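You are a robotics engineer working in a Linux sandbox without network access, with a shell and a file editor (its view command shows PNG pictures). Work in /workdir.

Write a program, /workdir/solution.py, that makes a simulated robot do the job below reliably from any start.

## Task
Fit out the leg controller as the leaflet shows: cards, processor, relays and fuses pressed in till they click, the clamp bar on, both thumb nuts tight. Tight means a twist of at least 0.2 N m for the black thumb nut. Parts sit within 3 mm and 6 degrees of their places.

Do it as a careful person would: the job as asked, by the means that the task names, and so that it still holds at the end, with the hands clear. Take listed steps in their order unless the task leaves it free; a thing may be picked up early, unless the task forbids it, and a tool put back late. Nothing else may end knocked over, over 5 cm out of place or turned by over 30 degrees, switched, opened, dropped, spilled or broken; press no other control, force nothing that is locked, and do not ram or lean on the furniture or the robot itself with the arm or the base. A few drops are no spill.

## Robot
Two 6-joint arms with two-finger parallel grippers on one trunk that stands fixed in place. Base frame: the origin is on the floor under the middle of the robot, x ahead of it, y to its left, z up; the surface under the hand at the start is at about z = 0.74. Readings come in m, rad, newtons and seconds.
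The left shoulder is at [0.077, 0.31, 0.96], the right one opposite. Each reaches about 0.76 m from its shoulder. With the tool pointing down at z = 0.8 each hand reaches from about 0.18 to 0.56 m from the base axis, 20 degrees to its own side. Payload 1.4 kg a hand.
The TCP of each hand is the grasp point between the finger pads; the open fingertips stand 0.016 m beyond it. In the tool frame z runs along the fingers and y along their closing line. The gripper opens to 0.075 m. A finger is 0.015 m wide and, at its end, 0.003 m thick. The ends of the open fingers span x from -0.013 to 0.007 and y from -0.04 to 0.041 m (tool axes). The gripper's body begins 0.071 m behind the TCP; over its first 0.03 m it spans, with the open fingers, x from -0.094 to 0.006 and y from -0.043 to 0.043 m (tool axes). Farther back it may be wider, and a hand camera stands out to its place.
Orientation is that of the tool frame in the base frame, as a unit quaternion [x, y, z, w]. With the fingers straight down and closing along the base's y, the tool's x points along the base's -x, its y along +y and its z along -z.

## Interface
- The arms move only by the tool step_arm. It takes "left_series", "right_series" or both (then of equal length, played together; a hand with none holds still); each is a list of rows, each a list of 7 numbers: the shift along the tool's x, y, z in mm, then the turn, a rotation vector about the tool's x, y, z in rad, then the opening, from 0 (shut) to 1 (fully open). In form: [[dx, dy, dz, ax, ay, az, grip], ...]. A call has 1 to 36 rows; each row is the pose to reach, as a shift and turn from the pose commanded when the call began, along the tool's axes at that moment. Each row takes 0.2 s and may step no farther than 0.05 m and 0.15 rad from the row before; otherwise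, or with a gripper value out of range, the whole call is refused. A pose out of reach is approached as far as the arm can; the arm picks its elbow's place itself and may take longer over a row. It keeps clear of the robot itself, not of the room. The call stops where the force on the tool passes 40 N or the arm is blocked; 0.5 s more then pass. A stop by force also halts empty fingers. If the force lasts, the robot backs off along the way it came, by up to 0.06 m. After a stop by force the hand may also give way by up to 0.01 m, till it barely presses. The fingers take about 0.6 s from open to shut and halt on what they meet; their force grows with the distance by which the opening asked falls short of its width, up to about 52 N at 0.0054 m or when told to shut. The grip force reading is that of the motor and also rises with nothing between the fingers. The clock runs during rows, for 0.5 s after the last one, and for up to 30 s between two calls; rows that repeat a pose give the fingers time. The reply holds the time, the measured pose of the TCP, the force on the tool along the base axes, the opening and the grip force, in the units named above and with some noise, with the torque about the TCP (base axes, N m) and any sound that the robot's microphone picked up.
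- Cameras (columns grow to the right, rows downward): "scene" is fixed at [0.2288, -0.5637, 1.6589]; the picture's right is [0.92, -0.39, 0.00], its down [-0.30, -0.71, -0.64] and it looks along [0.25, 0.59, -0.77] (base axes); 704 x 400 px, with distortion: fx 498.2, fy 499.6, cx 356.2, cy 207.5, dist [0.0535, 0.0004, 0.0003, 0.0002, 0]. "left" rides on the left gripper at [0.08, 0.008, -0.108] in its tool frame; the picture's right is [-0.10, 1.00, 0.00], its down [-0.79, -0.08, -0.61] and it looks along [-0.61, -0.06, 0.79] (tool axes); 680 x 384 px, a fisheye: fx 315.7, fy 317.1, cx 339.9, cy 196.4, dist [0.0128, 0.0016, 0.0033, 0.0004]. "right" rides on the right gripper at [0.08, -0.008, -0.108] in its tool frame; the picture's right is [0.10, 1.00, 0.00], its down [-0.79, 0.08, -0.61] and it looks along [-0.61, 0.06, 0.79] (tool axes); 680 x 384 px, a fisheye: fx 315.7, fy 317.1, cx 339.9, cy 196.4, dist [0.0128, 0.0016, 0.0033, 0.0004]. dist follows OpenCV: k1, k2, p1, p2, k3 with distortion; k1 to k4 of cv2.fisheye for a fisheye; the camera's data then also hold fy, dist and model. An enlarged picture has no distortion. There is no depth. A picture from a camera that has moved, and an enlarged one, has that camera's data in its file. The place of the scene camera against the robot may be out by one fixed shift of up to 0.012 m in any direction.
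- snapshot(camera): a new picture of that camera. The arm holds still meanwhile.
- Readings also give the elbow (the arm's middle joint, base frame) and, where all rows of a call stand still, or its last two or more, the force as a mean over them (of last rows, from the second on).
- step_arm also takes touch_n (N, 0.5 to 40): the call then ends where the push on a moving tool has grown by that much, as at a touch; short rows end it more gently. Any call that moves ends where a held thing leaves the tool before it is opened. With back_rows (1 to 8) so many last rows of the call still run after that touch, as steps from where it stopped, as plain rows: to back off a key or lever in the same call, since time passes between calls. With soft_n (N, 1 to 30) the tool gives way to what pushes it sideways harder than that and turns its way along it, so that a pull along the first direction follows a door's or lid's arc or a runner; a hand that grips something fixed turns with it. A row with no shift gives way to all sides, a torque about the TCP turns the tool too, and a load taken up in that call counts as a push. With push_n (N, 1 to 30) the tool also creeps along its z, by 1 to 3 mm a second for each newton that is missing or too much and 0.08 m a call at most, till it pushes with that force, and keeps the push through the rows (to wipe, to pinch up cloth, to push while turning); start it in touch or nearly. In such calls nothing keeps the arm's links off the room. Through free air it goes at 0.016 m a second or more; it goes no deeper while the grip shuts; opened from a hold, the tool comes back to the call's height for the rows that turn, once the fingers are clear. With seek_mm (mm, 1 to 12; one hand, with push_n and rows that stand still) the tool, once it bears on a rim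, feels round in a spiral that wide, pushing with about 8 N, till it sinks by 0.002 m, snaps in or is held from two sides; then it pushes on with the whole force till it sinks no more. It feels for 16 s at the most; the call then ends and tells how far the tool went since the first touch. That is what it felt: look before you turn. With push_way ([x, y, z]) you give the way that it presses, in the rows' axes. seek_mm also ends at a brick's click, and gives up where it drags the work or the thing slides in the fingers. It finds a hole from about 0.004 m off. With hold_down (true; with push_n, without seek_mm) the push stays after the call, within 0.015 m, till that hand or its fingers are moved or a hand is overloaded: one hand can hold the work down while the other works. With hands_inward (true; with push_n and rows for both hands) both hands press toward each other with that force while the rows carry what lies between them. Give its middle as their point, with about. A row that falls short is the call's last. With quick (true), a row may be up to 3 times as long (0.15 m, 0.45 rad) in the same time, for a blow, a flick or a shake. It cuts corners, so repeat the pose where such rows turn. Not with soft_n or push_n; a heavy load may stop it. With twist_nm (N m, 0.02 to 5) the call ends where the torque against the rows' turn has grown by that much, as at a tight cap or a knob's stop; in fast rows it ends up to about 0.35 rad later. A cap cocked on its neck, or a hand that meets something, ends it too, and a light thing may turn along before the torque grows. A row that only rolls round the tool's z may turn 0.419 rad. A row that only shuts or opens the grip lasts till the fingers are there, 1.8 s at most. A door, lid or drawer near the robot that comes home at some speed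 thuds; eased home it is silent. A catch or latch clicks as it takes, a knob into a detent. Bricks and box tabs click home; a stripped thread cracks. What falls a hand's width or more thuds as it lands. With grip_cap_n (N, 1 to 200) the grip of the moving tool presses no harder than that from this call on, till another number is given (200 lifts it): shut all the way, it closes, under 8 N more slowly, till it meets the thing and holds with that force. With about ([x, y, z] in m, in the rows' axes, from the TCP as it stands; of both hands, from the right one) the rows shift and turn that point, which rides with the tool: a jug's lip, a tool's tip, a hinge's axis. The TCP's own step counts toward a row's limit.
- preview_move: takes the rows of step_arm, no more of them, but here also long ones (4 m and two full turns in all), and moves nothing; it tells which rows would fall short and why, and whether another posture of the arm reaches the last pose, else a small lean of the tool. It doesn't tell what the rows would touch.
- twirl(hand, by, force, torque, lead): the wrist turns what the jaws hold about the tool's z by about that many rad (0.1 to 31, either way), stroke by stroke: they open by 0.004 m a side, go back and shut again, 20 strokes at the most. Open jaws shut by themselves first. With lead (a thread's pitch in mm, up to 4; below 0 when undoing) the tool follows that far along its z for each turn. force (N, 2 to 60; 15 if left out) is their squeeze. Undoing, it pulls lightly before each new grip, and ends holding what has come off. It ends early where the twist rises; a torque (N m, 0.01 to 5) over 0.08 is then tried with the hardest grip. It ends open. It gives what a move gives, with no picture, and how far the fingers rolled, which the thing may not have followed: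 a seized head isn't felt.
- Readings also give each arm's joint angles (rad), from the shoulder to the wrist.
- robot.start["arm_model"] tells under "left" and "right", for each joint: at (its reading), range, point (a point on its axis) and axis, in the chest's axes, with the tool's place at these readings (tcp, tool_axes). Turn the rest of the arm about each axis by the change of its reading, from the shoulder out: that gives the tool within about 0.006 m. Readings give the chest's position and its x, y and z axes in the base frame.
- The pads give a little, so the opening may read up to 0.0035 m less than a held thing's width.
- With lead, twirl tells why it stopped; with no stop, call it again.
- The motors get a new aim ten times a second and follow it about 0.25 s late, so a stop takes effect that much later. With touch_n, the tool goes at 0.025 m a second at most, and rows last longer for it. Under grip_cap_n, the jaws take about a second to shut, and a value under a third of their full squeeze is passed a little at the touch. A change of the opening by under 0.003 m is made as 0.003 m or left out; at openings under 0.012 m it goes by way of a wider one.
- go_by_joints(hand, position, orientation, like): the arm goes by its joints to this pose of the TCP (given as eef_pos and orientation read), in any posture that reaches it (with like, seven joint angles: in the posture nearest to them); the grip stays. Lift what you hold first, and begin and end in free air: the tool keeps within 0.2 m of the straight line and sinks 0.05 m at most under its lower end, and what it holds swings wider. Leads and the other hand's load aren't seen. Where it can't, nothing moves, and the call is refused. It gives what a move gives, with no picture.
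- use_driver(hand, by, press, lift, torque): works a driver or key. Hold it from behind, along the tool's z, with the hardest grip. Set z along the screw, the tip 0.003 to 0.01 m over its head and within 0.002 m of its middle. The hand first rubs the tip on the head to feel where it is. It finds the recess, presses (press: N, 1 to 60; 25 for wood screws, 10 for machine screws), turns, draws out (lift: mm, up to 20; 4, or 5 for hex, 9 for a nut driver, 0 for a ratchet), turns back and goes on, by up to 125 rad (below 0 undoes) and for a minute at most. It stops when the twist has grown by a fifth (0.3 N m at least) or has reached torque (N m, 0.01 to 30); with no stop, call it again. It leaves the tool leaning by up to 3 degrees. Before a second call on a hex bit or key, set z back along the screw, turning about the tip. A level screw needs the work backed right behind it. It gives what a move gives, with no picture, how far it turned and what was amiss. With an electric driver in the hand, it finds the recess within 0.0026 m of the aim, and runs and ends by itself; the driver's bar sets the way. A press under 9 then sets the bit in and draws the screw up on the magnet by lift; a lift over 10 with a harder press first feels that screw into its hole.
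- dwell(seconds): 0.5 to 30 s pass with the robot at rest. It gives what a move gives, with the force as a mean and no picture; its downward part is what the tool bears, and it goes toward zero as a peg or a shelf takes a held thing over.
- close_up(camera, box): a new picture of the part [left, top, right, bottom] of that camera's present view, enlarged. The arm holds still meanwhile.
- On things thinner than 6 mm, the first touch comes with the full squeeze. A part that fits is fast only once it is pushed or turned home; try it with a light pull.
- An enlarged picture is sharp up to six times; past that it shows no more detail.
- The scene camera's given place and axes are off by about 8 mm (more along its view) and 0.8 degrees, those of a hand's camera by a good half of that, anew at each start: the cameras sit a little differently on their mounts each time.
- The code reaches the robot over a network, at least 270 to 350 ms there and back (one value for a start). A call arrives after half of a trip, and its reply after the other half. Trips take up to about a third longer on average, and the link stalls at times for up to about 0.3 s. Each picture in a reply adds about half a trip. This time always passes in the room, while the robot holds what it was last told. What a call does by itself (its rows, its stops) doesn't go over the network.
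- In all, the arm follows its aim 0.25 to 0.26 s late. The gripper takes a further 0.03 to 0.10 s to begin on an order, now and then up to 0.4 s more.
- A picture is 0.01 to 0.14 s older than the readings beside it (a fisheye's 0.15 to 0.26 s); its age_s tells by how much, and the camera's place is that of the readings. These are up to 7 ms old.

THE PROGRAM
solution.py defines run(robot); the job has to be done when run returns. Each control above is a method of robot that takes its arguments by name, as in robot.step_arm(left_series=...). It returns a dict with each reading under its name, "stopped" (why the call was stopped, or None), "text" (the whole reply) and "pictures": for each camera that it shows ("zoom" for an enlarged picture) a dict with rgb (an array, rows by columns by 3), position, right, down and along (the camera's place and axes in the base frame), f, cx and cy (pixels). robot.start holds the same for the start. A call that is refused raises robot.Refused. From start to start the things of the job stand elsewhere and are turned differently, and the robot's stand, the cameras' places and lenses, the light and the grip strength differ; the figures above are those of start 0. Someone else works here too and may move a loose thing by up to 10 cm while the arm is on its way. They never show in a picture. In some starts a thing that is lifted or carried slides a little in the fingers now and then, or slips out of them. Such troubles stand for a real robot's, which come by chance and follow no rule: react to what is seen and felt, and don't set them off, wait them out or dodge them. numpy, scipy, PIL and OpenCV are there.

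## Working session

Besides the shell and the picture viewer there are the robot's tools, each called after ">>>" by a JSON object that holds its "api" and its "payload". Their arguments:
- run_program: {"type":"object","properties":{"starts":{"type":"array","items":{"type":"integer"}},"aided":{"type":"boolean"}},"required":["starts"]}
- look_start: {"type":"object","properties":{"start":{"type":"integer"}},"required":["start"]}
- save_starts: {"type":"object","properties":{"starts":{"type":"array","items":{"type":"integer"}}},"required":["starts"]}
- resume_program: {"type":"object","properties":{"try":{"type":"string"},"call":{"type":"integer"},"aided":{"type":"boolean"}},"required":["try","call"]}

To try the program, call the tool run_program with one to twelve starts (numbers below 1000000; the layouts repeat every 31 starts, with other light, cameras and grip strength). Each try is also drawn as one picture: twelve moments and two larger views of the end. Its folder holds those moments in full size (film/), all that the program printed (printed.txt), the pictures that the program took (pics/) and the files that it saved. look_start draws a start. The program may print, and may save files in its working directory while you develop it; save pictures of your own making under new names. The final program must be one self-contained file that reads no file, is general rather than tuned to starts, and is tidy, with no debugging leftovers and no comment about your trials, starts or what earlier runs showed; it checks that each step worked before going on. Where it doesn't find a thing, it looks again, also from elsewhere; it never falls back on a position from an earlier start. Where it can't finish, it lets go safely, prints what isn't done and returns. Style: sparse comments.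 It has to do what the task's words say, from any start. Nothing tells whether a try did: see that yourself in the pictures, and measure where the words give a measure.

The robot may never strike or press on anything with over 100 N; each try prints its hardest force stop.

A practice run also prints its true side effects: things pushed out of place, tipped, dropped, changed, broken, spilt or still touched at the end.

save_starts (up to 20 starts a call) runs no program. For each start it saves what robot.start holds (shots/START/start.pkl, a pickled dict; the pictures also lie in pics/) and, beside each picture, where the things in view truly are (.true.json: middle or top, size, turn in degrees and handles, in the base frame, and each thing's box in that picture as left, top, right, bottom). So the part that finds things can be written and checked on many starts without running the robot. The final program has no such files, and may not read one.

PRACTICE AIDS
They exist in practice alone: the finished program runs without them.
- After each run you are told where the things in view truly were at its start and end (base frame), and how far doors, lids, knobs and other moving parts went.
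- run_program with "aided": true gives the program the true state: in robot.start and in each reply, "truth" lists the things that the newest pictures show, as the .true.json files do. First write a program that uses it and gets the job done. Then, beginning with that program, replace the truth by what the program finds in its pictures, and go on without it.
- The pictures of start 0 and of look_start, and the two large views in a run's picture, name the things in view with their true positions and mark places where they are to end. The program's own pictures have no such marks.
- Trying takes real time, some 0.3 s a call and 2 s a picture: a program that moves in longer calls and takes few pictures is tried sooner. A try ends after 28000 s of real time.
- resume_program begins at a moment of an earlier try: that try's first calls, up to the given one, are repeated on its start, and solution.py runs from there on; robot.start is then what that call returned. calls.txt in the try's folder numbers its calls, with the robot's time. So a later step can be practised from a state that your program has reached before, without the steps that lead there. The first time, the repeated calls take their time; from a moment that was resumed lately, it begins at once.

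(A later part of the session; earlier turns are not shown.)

```bash
cd /workdir; ls; wc -l src/*; ls runs | tail -5; cat dev/j2.py; cat dev/x.py; cat dev/rec.py
```

```text
build.py
dev
mont.py
old
pics
runs
shots
sol.py
solution.py
src
start0
tmp
   159 src/10_geom.py
   132 src/20_model.py
   133 src/25_things.py
    64 src/27_kinds.py
   271 src/30_vision.py
   142 src/35_search.py
   270 src/40_arm.py
   149 src/45_space.py
   278 src/50_world.py
   227 src/55_grasps.py
   147 src/60_moves.py
   133 src/65_hands.py
   112 src/70_job.py
  2217 total
018_start60
019_start0
019_start9
020_start0
020_start9
import traceback
def land(F, part, seat, lead, force=7):
    arm, travel = part.arm, part.kind.travel
    arm.line(F.tool_at(part, seat, [*lead, travel + 7]), 2.5)
    arm.line(F.tool_at(part, seat, [*lead, travel - 4]), 1.2, hold=1)
def meas(F, part, seat):
    global DEBUG
    DEBUG = False; F.offset(part, seat); DEBUG = True
    return inv(F.world.chassis @ seat) @ part.pose
def push(F, part, seat, off, force):
    arm = part.arm
    goal = arm.pressing(F.tool_at(part, seat, [*off, part.kind.travel - 2]), -force * EZ, (F.world.chassis @ seat)[:3, 3])
    arm.play(arm.straight(goal, 4) + [goal] * 2)
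def run(robot):
    robot = Rec(robot); REC.append(robot); t0 = _time.time()
    F = Fitter(robot); F.ready(); F.survey(); rng = np.random.default_rng(0)
    for kind in (PROCESSORS, RELAYS, FUSE_KINDS[0], CARDS):
        try:
            seats = F.free_seats(kind); part = F.fetch(kind, seats); seat = F.bring(part, seats); F.hover(part, seat); arm = part.arm
            point(robot, F=F, part=part, seat=seat)
            print('LEAN', round(math.acos(-arm.pose[2, 2]) / DEG), fmt(inv(part.held)))
            lead = np.zeros(2); arm.heard = ''
            for k in range(7):
                want = rng.uniform(-2.5, 2.5, 2) * (k > 1)
                land(F, part, seat, lead + want); D = meas(F, part, seat)
                if k < 2: lead -= D[:2, 3]
                push(F, part, seat, [0, 0], 6); E = meas(F, part, seat)
                print('  want', want.round(1), 'land', fmt(D), 'push', fmt(E), arm.heard)
                if arm.heard: break
                arm.play(arm.straight(arm.reading, 6)); arm.line(F.tool_at(part, seat, [*E[:2, 3], kind.travel + 16]), 2, hold=2)
            if not arm.heard:
                land(F, part, seat, lead); print(fmt(meas(F, part, seat)))
                for force in (4, 6, 8, 10, 12, 14, 16, 19, 22, 26):
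                    try: push(F, part, seat, [0, 0], force)
                    except Trouble as t: print(t); break
                    print('  force', force, arm.force, fmt(meas(F, part, seat)), round(norm(arm.aim[:3, 3] - arm.reading[:3, 3])), arm.heard)
                    if arm.heard: break
            F.let_go(arm, part.width); part.seat = seat
        except Exception:
            _print(traceback.format_exc()[-700:]); return
        print('time', round(_time.time() - t0), round(_time.process_time()))
DEBUG = True
def fmt(T): return f'{T[:3, 3].round(1)}r{(rotvec(T[:3, :3]) / DEG).round(1)}'.replace('  ', ' ').replace('[ ', '[')
_print = print
def print(*a): _print(f'{REC[0].n if REC else 0:4d}', *a, flush=True)
REC = []
def point(robot, **k):
    save(robot, f'ck{robot.n}.pk', **k); print('CHECKPOINT', robot.n)
import pickle as _pk, time as _time, os as _os
np.set_printoptions(precision=2, suppress=True, linewidth=170)
class Rec:
    def __init__(s, robot, pics=True):
        s.robot = robot; s.start = robot.start; s.Refused = robot.Refused
        s.f = open('log.pk', 'wb'); s.n = 0; s.pics = pics
        s.put('start', {}, robot.start)
    def put(s, name, k, r):
        r = dict(r)
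        P = {}
        for c, p in (r.get('pictures') or {}).items():
            p = dict(p)
            rgb = p.pop('rgb')
            if s.pics: p['png'] = cv2.imencode('.jpg', rgb[..., ::-1], [cv2.IMWRITE_JPEG_QUALITY, 98, cv2.IMWRITE_JPEG_SAMPLING_FACTOR, cv2.IMWRITE_JPEG_SAMPLING_FACTOR_444])[1]
            P[c] = p
        r['pictures'] = P
        _pk.dump((s.n, name, k, r), s.f); s.f.flush()
    def note(s, k, **r):
        _pk.dump((s.n, 'note', k, r), s.f); s.f.flush()
    def __getattr__(s, name):
        fn = getattr(s.robot, name)
        def call(**k):
            r = fn(**k); s.n += 1
            s.put(name, k, r)
            return r
        return call
def rpose(r, h):
    return pose(Rotation.from_quat(r[h + '_orientation']).as_matrix(), np.array(r[h + '_eef_pos']) * 1000)
def _named():
    out = {}
    for k, v in list(globals().items()):
        if isinstance(v, dict) and k.isupper():
            out.update({f'{k}:{j}': w for j, w in v.items() if type(w).__name__ in ('Model', 'Kind')})
        elif isinstance(v, list) and k == 'FUSE_KINDS':
            out.update({f'{k}:{j}': w for j, w in enumerate(v)})
        elif type(v).__name__ in ('Model', 'Kind') or (isinstance(v, type) and v.__module__ == Rec.__module__): out[k] = v
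    return out
def save(robot, name, **k):
    ids = {id(v): n for n, v in _named().items()}; ids[id(robot)] = 'ROBOT'
    class P(_pk.Pickler):
        def persistent_id(s, o):
            if type(o).__name__ == 'View': return 'NONE'
            if isinstance(o, dict) and 'pictures' in o and o['pictures']: return 'NONE'
            return ids.get(id(o))
    with open(name if '.' in name else f'/workdir/tmp/{name}.pk', 'wb') as f: P(f).dump(k)
def restore(robot, name):
    G = _named(); G['ROBOT'] = robot; G['NONE'] = None
    class U(_pk.Unpickler):
        def persistent_load(s, n): return G[n]
    return U(open(name if '.' in name else f'/workdir/tmp/{name}.pk', 'rb')).load()
```

```bash
cd /workdir; cat src/10_geom.py src/20_model.py src/25_things.py
```

```text
import copy
import functools
import itertools
import math

import cv2
import numpy as np
from scipy.spatial.transform import Rotation

# Lengths are in mm throughout; poses are 4 x 4 matrices.

DEBUG = False
DEG = math.pi / 180
EX, EY, EZ = np.eye(3)


def unit(v):
    v = np.asarray(v, float)
    return v / (np.linalg.norm(v, axis=-1, keepdims=True) + 1e-12)


def norm(v):
    return float(np.linalg.norm(v))


def rot(w):
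    return cv2.Rodrigues(np.asarray(w, float))[0]


def rotvec(R):
    return Rotation.from_matrix(R).as_rotvec()


def angle(Ra, Rb):
    return math.acos(max(-1.0, min(1.0, (float((Ra * Rb).sum()) - 1) / 2)))


def pose(R=None, p=(0, 0, 0)):
    T = np.eye(4)
    if R is not None:
        T[:3, :3] = R
    T[:3, 3] = p
    return T


def inv(T):
    return pose(T[:3, :3].T, -T[:3, :3].T @ T[:3, 3])


def apply(T, pts):
    return np.asarray(pts, float) @ T[:3, :3].T + T[:3, 3]


def spread(poses, pts):
    """The points under each of many poses."""
    return np.asarray(pts, float) @ poses[:, :3, :3].transpose(0, 2, 1) + poses[:, None, :3, 3]


def poses_of(R, p):
    T = np.zeros((len(R), 4, 4))
    T[:, :3, :3], T[:, :3, 3], T[:, 3, 3] = R, p, 1
    return T


def backed(T, d):
    """A tool pose drawn back along its fingers."""
    return T @ pose(None, [0, 0, -d])


def shifted(T, d):
    return pose(T[:3, :3], T[:3, 3] + d)


def turned(T, w, about):
    R = rot(w)
    return pose(R @ T[:3, :3], R @ (T[:3, 3] - about) + about)


def between(A, B, s):
    w = rotvec(A[:3, :3].T @ B[:3, :3])
    return pose(A[:3, :3] @ rot(w * s), A[:3, 3] + (B[:3, 3] - A[:3, 3]) * s)


def yaw_of(T):
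    return math.atan2(T[1, 0], T[0, 0])


def wrap(a):
    return (a + math.pi) % (2 * math.pi) - math.pi


def frame(z, y):
    z = unit(z)
    y = unit(y - z * np.dot(y, z))
    return np.column_stack([np.cross(y, z), y, z])


# ---------------------------------------------------------------- kinematics

ARM_BASE = {'left': np.array([60., 300., 960.]), 'right': np.array([60., -300., 960.])}
SHOULDER, UPPER, FORE, ELBOW_BEND, WRIST = 20.0, 264.0, 252.3, 0.2402, 74.0
TCP_IN_WRIST = np.array([44.0, 0.0, 166.3])
Q_LOW = np.array([-2.4, -1.536, 0.035, -1.536, -1.536, -2.059])
Q_HIGH = np.array([2.4, 2.059, 2.75, 1.536, 1.536, 2.059])


def ik_many(hand, R, p, offset=0.0):
    """Joint angles for n tool poses, and how far (rad) each stays from the arm's limits."""
    W = p - R @ TCP_IN_WRIST - ARM_BASE[hand]
    az = np.arctan2(W[:, 1], W[:, 0])
    c, s = np.cos(az), np.sin(az)
    x, z = R[:, :, 0], R[:, :, 2]
    zr, zn = z[:, 0] * c + z[:, 1] * s, z[:, 1] * c - z[:, 0] * s
    pitch = np.arctan2(zr, z[:, 2]) % (2 * math.pi)
    pitch = np.where(pitch > 5.5, pitch - 2 * math.pi, pitch)
    sp, cp = np.sin(pitch), np.cos(pitch)
    x0 = np.column_stack([cp * c, cp * s, -sp])
    roll = np.arctan2((np.cross(x0, x) * z).sum(1), (x0 * x).sum(1))
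    r = np.hypot(W[:, 0], W[:, 1]) - WRIST * sp - SHOULDER
    h = W[:, 2] - WRIST * cp
    d = np.hypot(r, h)
    bend = np.arccos(np.clip((d * d - UPPER ** 2 - FORE ** 2) / (2 * UPPER * FORE), -1, 1))
    q2 = np.arctan2(r, h) - np.arctan2(FORE * np.sin(bend), UPPER + FORE * np.cos(bend))
    q3 = bend + ELBOW_BEND
    q = np.column_stack([az, q2, q3, pitch - q2 - q3, np.arcsin(np.clip(zn, -1, 1)), roll]) - offset
    margin = np.minimum(q - Q_LOW, Q_HIGH - q).min(1)
    return q, np.minimum(margin, np.minimum((UPPER + FORE - d - 2) / 80, q[:, 2] - ELBOW_BEND - 0.15))


def ik(hand, T):
    q, margin = ik_many(hand, T[None, :3, :3], T[None, :3, 3])
    return q[0], float(margin[0])


def fk(hand, q):
    """The tool's pose, and each joint's point and axis."""
    radial = np.array([math.cos(q[0]), math.sin(q[0]), 0])
    side = np.array([-radial[1], radial[0], 0])

    def along(a):
        return radial * math.sin(a) + EZ * math.cos(a)

    shoulder = ARM_BASE[hand] + SHOULDER * radial
    elbow = shoulder + UPPER * along(q[1])
    wrist = elbow + FORE * along(q[1] + q[2] - ELBOW_BEND)
    d = along(q[1] + q[2] + q[3])
    centre = wrist + WRIST * d
    z = d * math.cos(q[4]) + side * math.sin(q[4])
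    x0 = along(q[1] + q[2] + q[3] + math.pi / 2)
    y0 = side * math.cos(q[4]) - d * math.sin(q[4])
    c, s = math.cos(q[5]), math.sin(q[5])
    R = np.column_stack([x0 * c + y0 * s, y0 * c - x0 * s, z])
    points = np.array([ARM_BASE[hand], shoulder, elbow, wrist, centre, centre])
    return pose(R, centre + R @ TCP_IN_WRIST), points, np.array([EZ, side, side, side, -x0, z])


def jacobian(hand, q):
    T, points, axes = fk(hand, q)
    return np.vstack([np.cross(axes, T[:3, 3] - points).T, axes.T])
# ---------------------------------------------------------------- solid models

MATERIALS = ['purple', 'red', 'orange', 'yellow', 'green', 'blue', 'gold', 'metal', 'black',
             'white', 'cream', 'pcb', 'mat', 'grey', 'slot', 'brass', 'finger', 'dark']
MAT = {name: i for i, name in enumerate(MATERIALS)}
NOTHING = len(MATERIALS)


class Solid:
    """A convex body between two polygons; `soft` is the radius its edges are rounded by."""

    def __init__(self, low, high, material, soft=0.0, smooth=False, weight=1.0):
        n = len(low)
        self.verts = np.vstack([low, high]).astype(float)
        self.material, self.soft, self.weight = MAT[material], soft, weight
        i = np.arange(n)
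        j = (i + 1) % n
        v = self.verts
        normals = unit(np.vstack([np.cross(v[j + n] - v[i], v[i + n] - v[j]),
                                  np.cross(v[i] - v[0], v[j] - v[0]).sum(0),
                                  np.cross(v[i + n] - v[n], v[j + n] - v[n]).sum(0)]))
        on = np.vstack([(v[i] + v[j] + v[i + n] + v[j + n]) / 4, v[:n].mean(0), v[n:].mean(0)])
        self.normals = normals * np.sign((normals * (on - v.mean(0))).sum(1))[:, None]
        self.offsets = (self.normals * on).sum(1) + soft
        self.edges = np.vstack([np.c_[i, j, i, i * 0 + n], np.c_[i + n, j + n, i, i * 0 + n + 1],
                                np.c_[j, j + n, i, j]])
        self.sharp = np.r_[np.full(2 * n, soft == 0), np.full(n, soft == 0 and not smooth)]


def box(x, y, z, material, soft=0.0, weight=1.0):
    (x0, x1), (y0, y1), (z0, z1) = [(min(a) + soft, max(a) - soft) for a in (x, y, z)]
    ring = [(x0, y0), (x1, y0), (x1, y1), (x0, y1)]
    return Solid([(*c, z0) for c in ring], [(*c, z1) for c in ring], material, soft, weight=weight)


def span(middle, width):
    return middle - width / 2, middle + width / 2


def slit(x, y, z, weight=1.0):
    return box(x, y, (z - 0.02, z + 0.02), 'slot', weight=weight)


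def rod(centre, radius, ends, material, axis=2, sides=16, weight=1.0):
    a = np.arange(sides) * 2 * math.pi / sides
    smooth = sides > 8
    ring = (1 + smooth * 3.3 / sides ** 2) * np.c_[np.cos(a), np.sin(a)]
    low, high = [np.insert(centre + r * ring, axis, e, axis=1) for r, e in zip(np.broadcast_to(radius, 2), ends)]
    return Solid(low, high, material, smooth=smooth, weight=weight)


class Model:
    def __init__(self, solids):
        self.solids = solids
        first_vert = np.cumsum([0] + [len(s.verts) for s in solids])
        self.first_face = np.cumsum([0] + [len(s.normals) for s in solids])[:-1]
        self.verts = np.vstack([s.verts for s in solids])
        self.normals = np.vstack([s.normals for s in solids])
        self.offsets = np.concatenate([s.offsets for s in solids])
        self.cores = np.concatenate([s.offsets - s.soft for s in solids])
        self.edges = np.vstack([s.edges + [v, v, f, f]
                                for s, v, f in zip(solids, first_vert, self.first_face)])
        self.sharp = np.concatenate([s.sharp for s in solids])
        self.owner = np.concatenate([np.full(len(s.edges), i) for i, s in enumerate(solids)])
        self.material = np.array([s.material for s in solids])
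        self.soft = np.array([s.soft for s in solids])
        self.weight = np.array([s.weight for s in solids])
        self.low = np.array([s.verts.min(0) - s.soft for s in solids])
        self.high = np.array([s.verts.max(0) + s.soft for s in solids])
        self.odd = [i for i, s in enumerate(solids)
                    if len(s.normals) != 6 or np.abs(s.normals).max(1).min() < 0.99999]
        self.centre = (self.low.min(0) + self.high.max(0)) / 2
        self.radius = norm(self.high.max(0) - self.centre)

    def cast(self, origin, rays):
        """Depth and solid index of the first hit of each ray (inf and -1 for a miss)."""
        depth, index = np.full(len(rays), np.inf), np.full(len(rays), -1)
        to = self.centre - origin
        near = np.flatnonzero(to @ to - (rays @ to) ** 2 / (rays * rays).sum(1) < self.radius ** 2)
        if not len(near):
            return depth, index
        d = rays[near]
        over = (1 / np.where(np.abs(d) < 1e-9, 1e-9, d)).astype(np.float32)
        enter, leave = np.float32(0), np.float32(1e9)
        for k in range(3):
            a = over[:, k, None] * (self.low[:, k] - origin[k]).astype(np.float32)
            b = over[:, k, None] * (self.high[:, k] - origin[k]).astype(np.float32)
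            enter, leave = np.maximum(enter, np.minimum(a, b)), np.minimum(leave, np.maximum(a, b))
        enter[enter > leave] = np.inf
        for i in self.odd:
            some = np.flatnonzero(enter[:, i] < np.inf)
            if len(some):
                s = self.solids[i]
                slope = d[some] @ s.normals.T + 1e-12
                t = (s.offsets - s.normals @ origin) / slope
                first = np.where(slope < 0, t, 0).max(1)
                enter[some, i] = np.where(first <= np.where(slope > 0, t, 1e9).min(1), first, np.inf)
        best = enter.argmin(1)
        depth[near] = enter[np.arange(len(near)), best]
        index[near] = np.where(depth[near] < np.inf, best, -1)
        return depth, index

    def distance(self, pts):
        """A lower bound of the distance from each point to the model; negative inside."""
        flat = np.float32(pts.reshape(-1, 3).T)
        nearest = np.full(flat.shape[1], np.inf, np.float32)
        for s in self.solids:
            np.minimum(nearest, (np.float32(s.normals) @ flat - np.float32(s.offsets[:, None])).max(0), out=nearest)
        return nearest.reshape(pts.shape[:-1])

    @functools.lru_cache(None)
    def wire(self, pitch):
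        """Points along the edges, at most `pitch` apart."""
        pts = []
        for s in self.solids:
            verts = s.verts + np.sign(s.verts - s.verts.mean(0)) * s.soft
            pts += [np.linspace(a, b, int(norm(b - a) / pitch) + 2) for a, b in verts[s.edges[:, :2]]]
        pts = np.vstack(pts)
        return pts[np.unique(np.round(pts / (0.6 * pitch)), axis=0, return_index=True)[1]]


def cast_all(things, origin, rays):
    """First hits among (model, pose) pairs: depth, material, thing and solid."""
    n = len(rays)
    depth, material = np.full(n, np.inf), np.full(n, NOTHING)
    thing, solid = np.full(n, -1), np.full(n, -1)
    for k, (model, T) in enumerate(things):
        d, i = model.cast((origin - T[:3, 3]) @ T[:3, :3], rays @ T[:3, :3])
        nearer = d < depth
        depth[nearer], material[nearer] = d[nearer], model.material[i[nearer]]
        thing[nearer], solid[nearer] = k, i[nearer]
    return depth, material, thing, solid
# ---------------------------------------------------------------- the things

FINGER = [(16, -5.5, 2.63), (-9.2, -28.7, 7.2), (-20, -36.6, 11.4), (-35, -51.3, 17.8),
          (-46, -71, 22.4), (-56, -91, 22.8)]    # z, x of the swept edge, thickness
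TIP_Z, FINGER_EDGE = 16.0, 6.2


def pad_relief(z):
    return -0.32 + (TIP_Z - z) * 0.0386


@functools.lru_cache(400)
def gripper_model(gap):
    solids = []
    for s in (-1, 1):
        rings = [[(x, s * (gap / 2 + y), z) for x, y in ((FINGER_EDGE, pad_relief(z)), (FINGER_EDGE, out),
                                                         (swept, out), (swept, pad_relief(z)))]
                 for z, swept, out in FINGER]
        for k in range(5):
            solids.append(Solid(rings[k + 1], rings[k], 'finger', weight=float(k < 4)))
            solids[-1].sharp[:] = False
    solids += [box((-94, 6), (-48, 48), (-80, -66), 'finger', weight=0),
               box((-90, 6), span(0, gap + 46), (-66, -54), 'finger', weight=0),
               rod((-44, 0), 30, (-200, -80), 'finger', sides=8, weight=0)]
    return Model(solids)


TABLE = 740.0
FUSE_COLOURS = ['yellow', 'green', 'orange', 'red']
PCB_TOP, POST_TOP, STUD_TOP, BAR_HEIGHT = 23.6, 71.2, 90.0, 8.0
CARD_SEATS = [(-54 + 36 * i, 42, 32.6) for i in range(4)]
FUSE_SEATS = [(-102 + 26 * i, -38, 35.6) for i in range(4)]
RELAY_SEATS = [(62, -38, 34.6), (100, -38, 34.6)]
PROCESSOR_SEAT = (18, -38, 32.0)
POSTS = [(-100, 42), (100, 42)]


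def chassis_model():
    z = PCB_TOP
    solids = [box((-118, 118), (-73, 73), (z - 1.5, z), 'pcb'),
              box((-120, 120), (-75, 75), (0, 20), 'metal', weight=0),
              box(span(7, 6), (-63.6, -22.6), (z, 32), 'black'),
              box(span(29, 6), (-63.6, -12.6), (z, 32), 'black')]
    for x, y, top in CARD_SEATS:
        solids += [box(span(x, 14), span(y, 48), (z, top), 'white'),
                   slit(span(x, 1.9), (y - 19.2, y - 6.9), top), slit(span(x, 1.9), (y - 3.2, y + 19.1), top)]
    for (x, y, top), colour in zip(FUSE_SEATS, FUSE_COLOURS):
        solids += [box(span(x, 13), span(y, 34), (z, top), 'black'),
                   box(span(x, 13), span(-61, 7.2), (z, z + 0.1), colour)]
        solids += [slit(span(x, 1.3), span(y + s * 8.2, 8.3), top) for s in (-1, 1)]
    for x, y, top in RELAY_SEATS:
        solids.append(box(span(x, 25), span(y, 31), (z, top), 'cream'))
        solids += [slit(span(x + a, 1.3), span(y + b, 6.6), top) for a in (-6, 6) for b in (-8, 8)]
    for post in POSTS:
        solids += [rod(post, 6.35, (z, POST_TOP), 'brass', sides=6), rod(post, 3, (POST_TOP, STUD_TOP), 'metal')]
    return Model(solids)


def board_solids():
    return [box(span(0, 250), span(0, 200.6), (10.9, 11), 'mat'),
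            box(span(0, 250), span(0, 200), (0, 10.9), 'metal', weight=0),
            box(span(0, 250), (95.2, 101), (11, 25.5), 'grey', weight=0.3)]


def card_board_model():
    solids = board_solids() + [box(span(x, 11), span(8, 30), (11, 19), 'grey') for x in (-67, 67)]
    for x in (-84, -28, 28, 84):
        solids += [box(span(x, 17), span(-58.1, 50), (11, 20.1), 'grey'), slit(span(x, 2.1), span(-58.1, 39.6), 20.1)]
    return Model(solids)


def fuse_board_model():
    solids = board_solids() + [box(span(-72, 32), span(25, 56), (11, 19.3), 'grey', weight=0.3)]
    for x in (-84, -28, 28, 84):
        solids += [box(span(x, 14.1), span(-62.1, 36), (11, 23.2), 'grey'), slit(span(x, 1.6), span(-62.1, 25.5), 23.2)]
    for x in (5, 77):
        solids.append(box(span(x, 26.1), span(24.9, 34.2), (11, 22), 'grey'))
        solids += [slit(span(x + a, 1.6), span(24.9, 23.5), 22) for a in (-6, 6)]
    return Model(solids)


def card_model():
    solids = [box(span(0, 1.55), (-22, 22), (3.8, 38), 'purple'), box((-3.92, 6.92), (-22, 22), (0, 3.8), 'purple'),
              box(span(0, 1.55), (-19, -7.1), (-7.55, 0), 'gold'), box(span(0, 1.55), (-2.9, 19), (-7.55, 0), 'gold'),
              box((0.78, 3.1), span(0, 30.2), (13, 36), 'metal')]
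    solids += [box((3.1, 9.04), span(4.785 * i, 1.5), (13, 36), 'metal') for i in range(-3, 4)]
    solids += [rod((y, 8.4), 3.1, (0.78, 6.7), 'black', axis=0, sides=12) for y in (-13, -4)]
    solids += [box((-2.04, -0.78), span(y, w), span(z, w), 'black')
               for y, z, w in ((0, 22, 10), (13, 10, 5), (-14, 10, 5), (14, 30, 4))]
    return Model(solids)


def processor_model():
    solids = [box((-14, 14), (-27, 27), (2.5, 4), 'red'), box(span(0, 8.5), (-27, -19.7), (4, 7.5), 'metal', 0.8),
              box((-9, 9), span(4, 26), (4, 6.7), 'black')]
    solids += [box((-9, 9), span(4.03 + 4.07 * i, 1.6), (6.7, 16), 'black') for i in range(-3, 4)]
    for x, end in ((-11, 13.4), (11, 23.5)):
        solids += [box(span(x, 2.54), (-23.6, end), (0, 2.5), 'black'),
                   box(span(x, 0.6), (-22.6, end - 1), (-7, 0), 'gold', weight=0.3)]
    return Model(solids)


def relay_model():
    return Model([box(span(0, 22.1), span(0, 28), (0, 25), 'blue', 1.05)] +
                 [box(span(x, 0.85), span(y, 6.2), (-10, 0), 'metal') for x in (-6, 6) for y in (-8, 8)])


def fuse_model(colour):
    return Model([box(span(0, 8.4), span(0, 28.8), (0, 19.5), colour, 0.7),
                  box(span(0, 9.4), span(0, 29), (17.8, 21), colour, 0.6)] +
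                 [box(span(0, 0.8), span(y, 7.8), (-10.8, 0), 'metal') for y in (-8.2, 8.2)])


def bar_model():
    a = np.linspace(-1, 1, 9) * math.pi / 2
    end = np.c_[100.1 + 9.9 * np.cos(a), 9.9 * np.sin(a)]
    low, high = [np.c_[np.vstack([end, -end]), np.full(18, z)] for z in (0, BAR_HEIGHT)]
    return Model([Solid(low, high, 'orange', smooth=True)] +
                 [rod((x, 0), 3.3, span(z, 0.04), 'slot', sides=12) for x in (-100, 100) for z in (0, BAR_HEIGHT)])


def nut_model():
    return Model([rod((0, 0), 12.6, (5, 14), 'dark', sides=20), rod((0, 0), (12.6, 12), (14, 15), 'dark', sides=20),
                  rod((0, 0), 7.3, (0, 5), 'gold'),
                  rod((0, 0), 3.2, span(15, 0.04), 'slot', sides=12), rod((0, 0), 3.6, span(0, 0.04), 'slot', sides=12)])


CHASSIS, CARD_BOARD, FUSE_BOARD = chassis_model(), card_board_model(), fuse_board_model()
CARD, PROCESSOR, RELAY, BAR, NUT = card_model(), processor_model(), relay_model(), bar_model(), nut_model()
FUSES = {colour: fuse_model(colour) for colour in FUSE_COLOURS}
LEAFLET = Model([Solid(*[[(x + a, y, z) for a, y in ((0, -210), (2, -210), (2, 210), (0, 210))]
                         for x, z in ((0, 7), (148.5, 264))], 'white')])
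LEAFLET_FOOT = Model([box((0, 50), span(0, 420), (0, 1), 'white'), box((-30, 0), span(0, 460), (0, 1), 'mat')])
```

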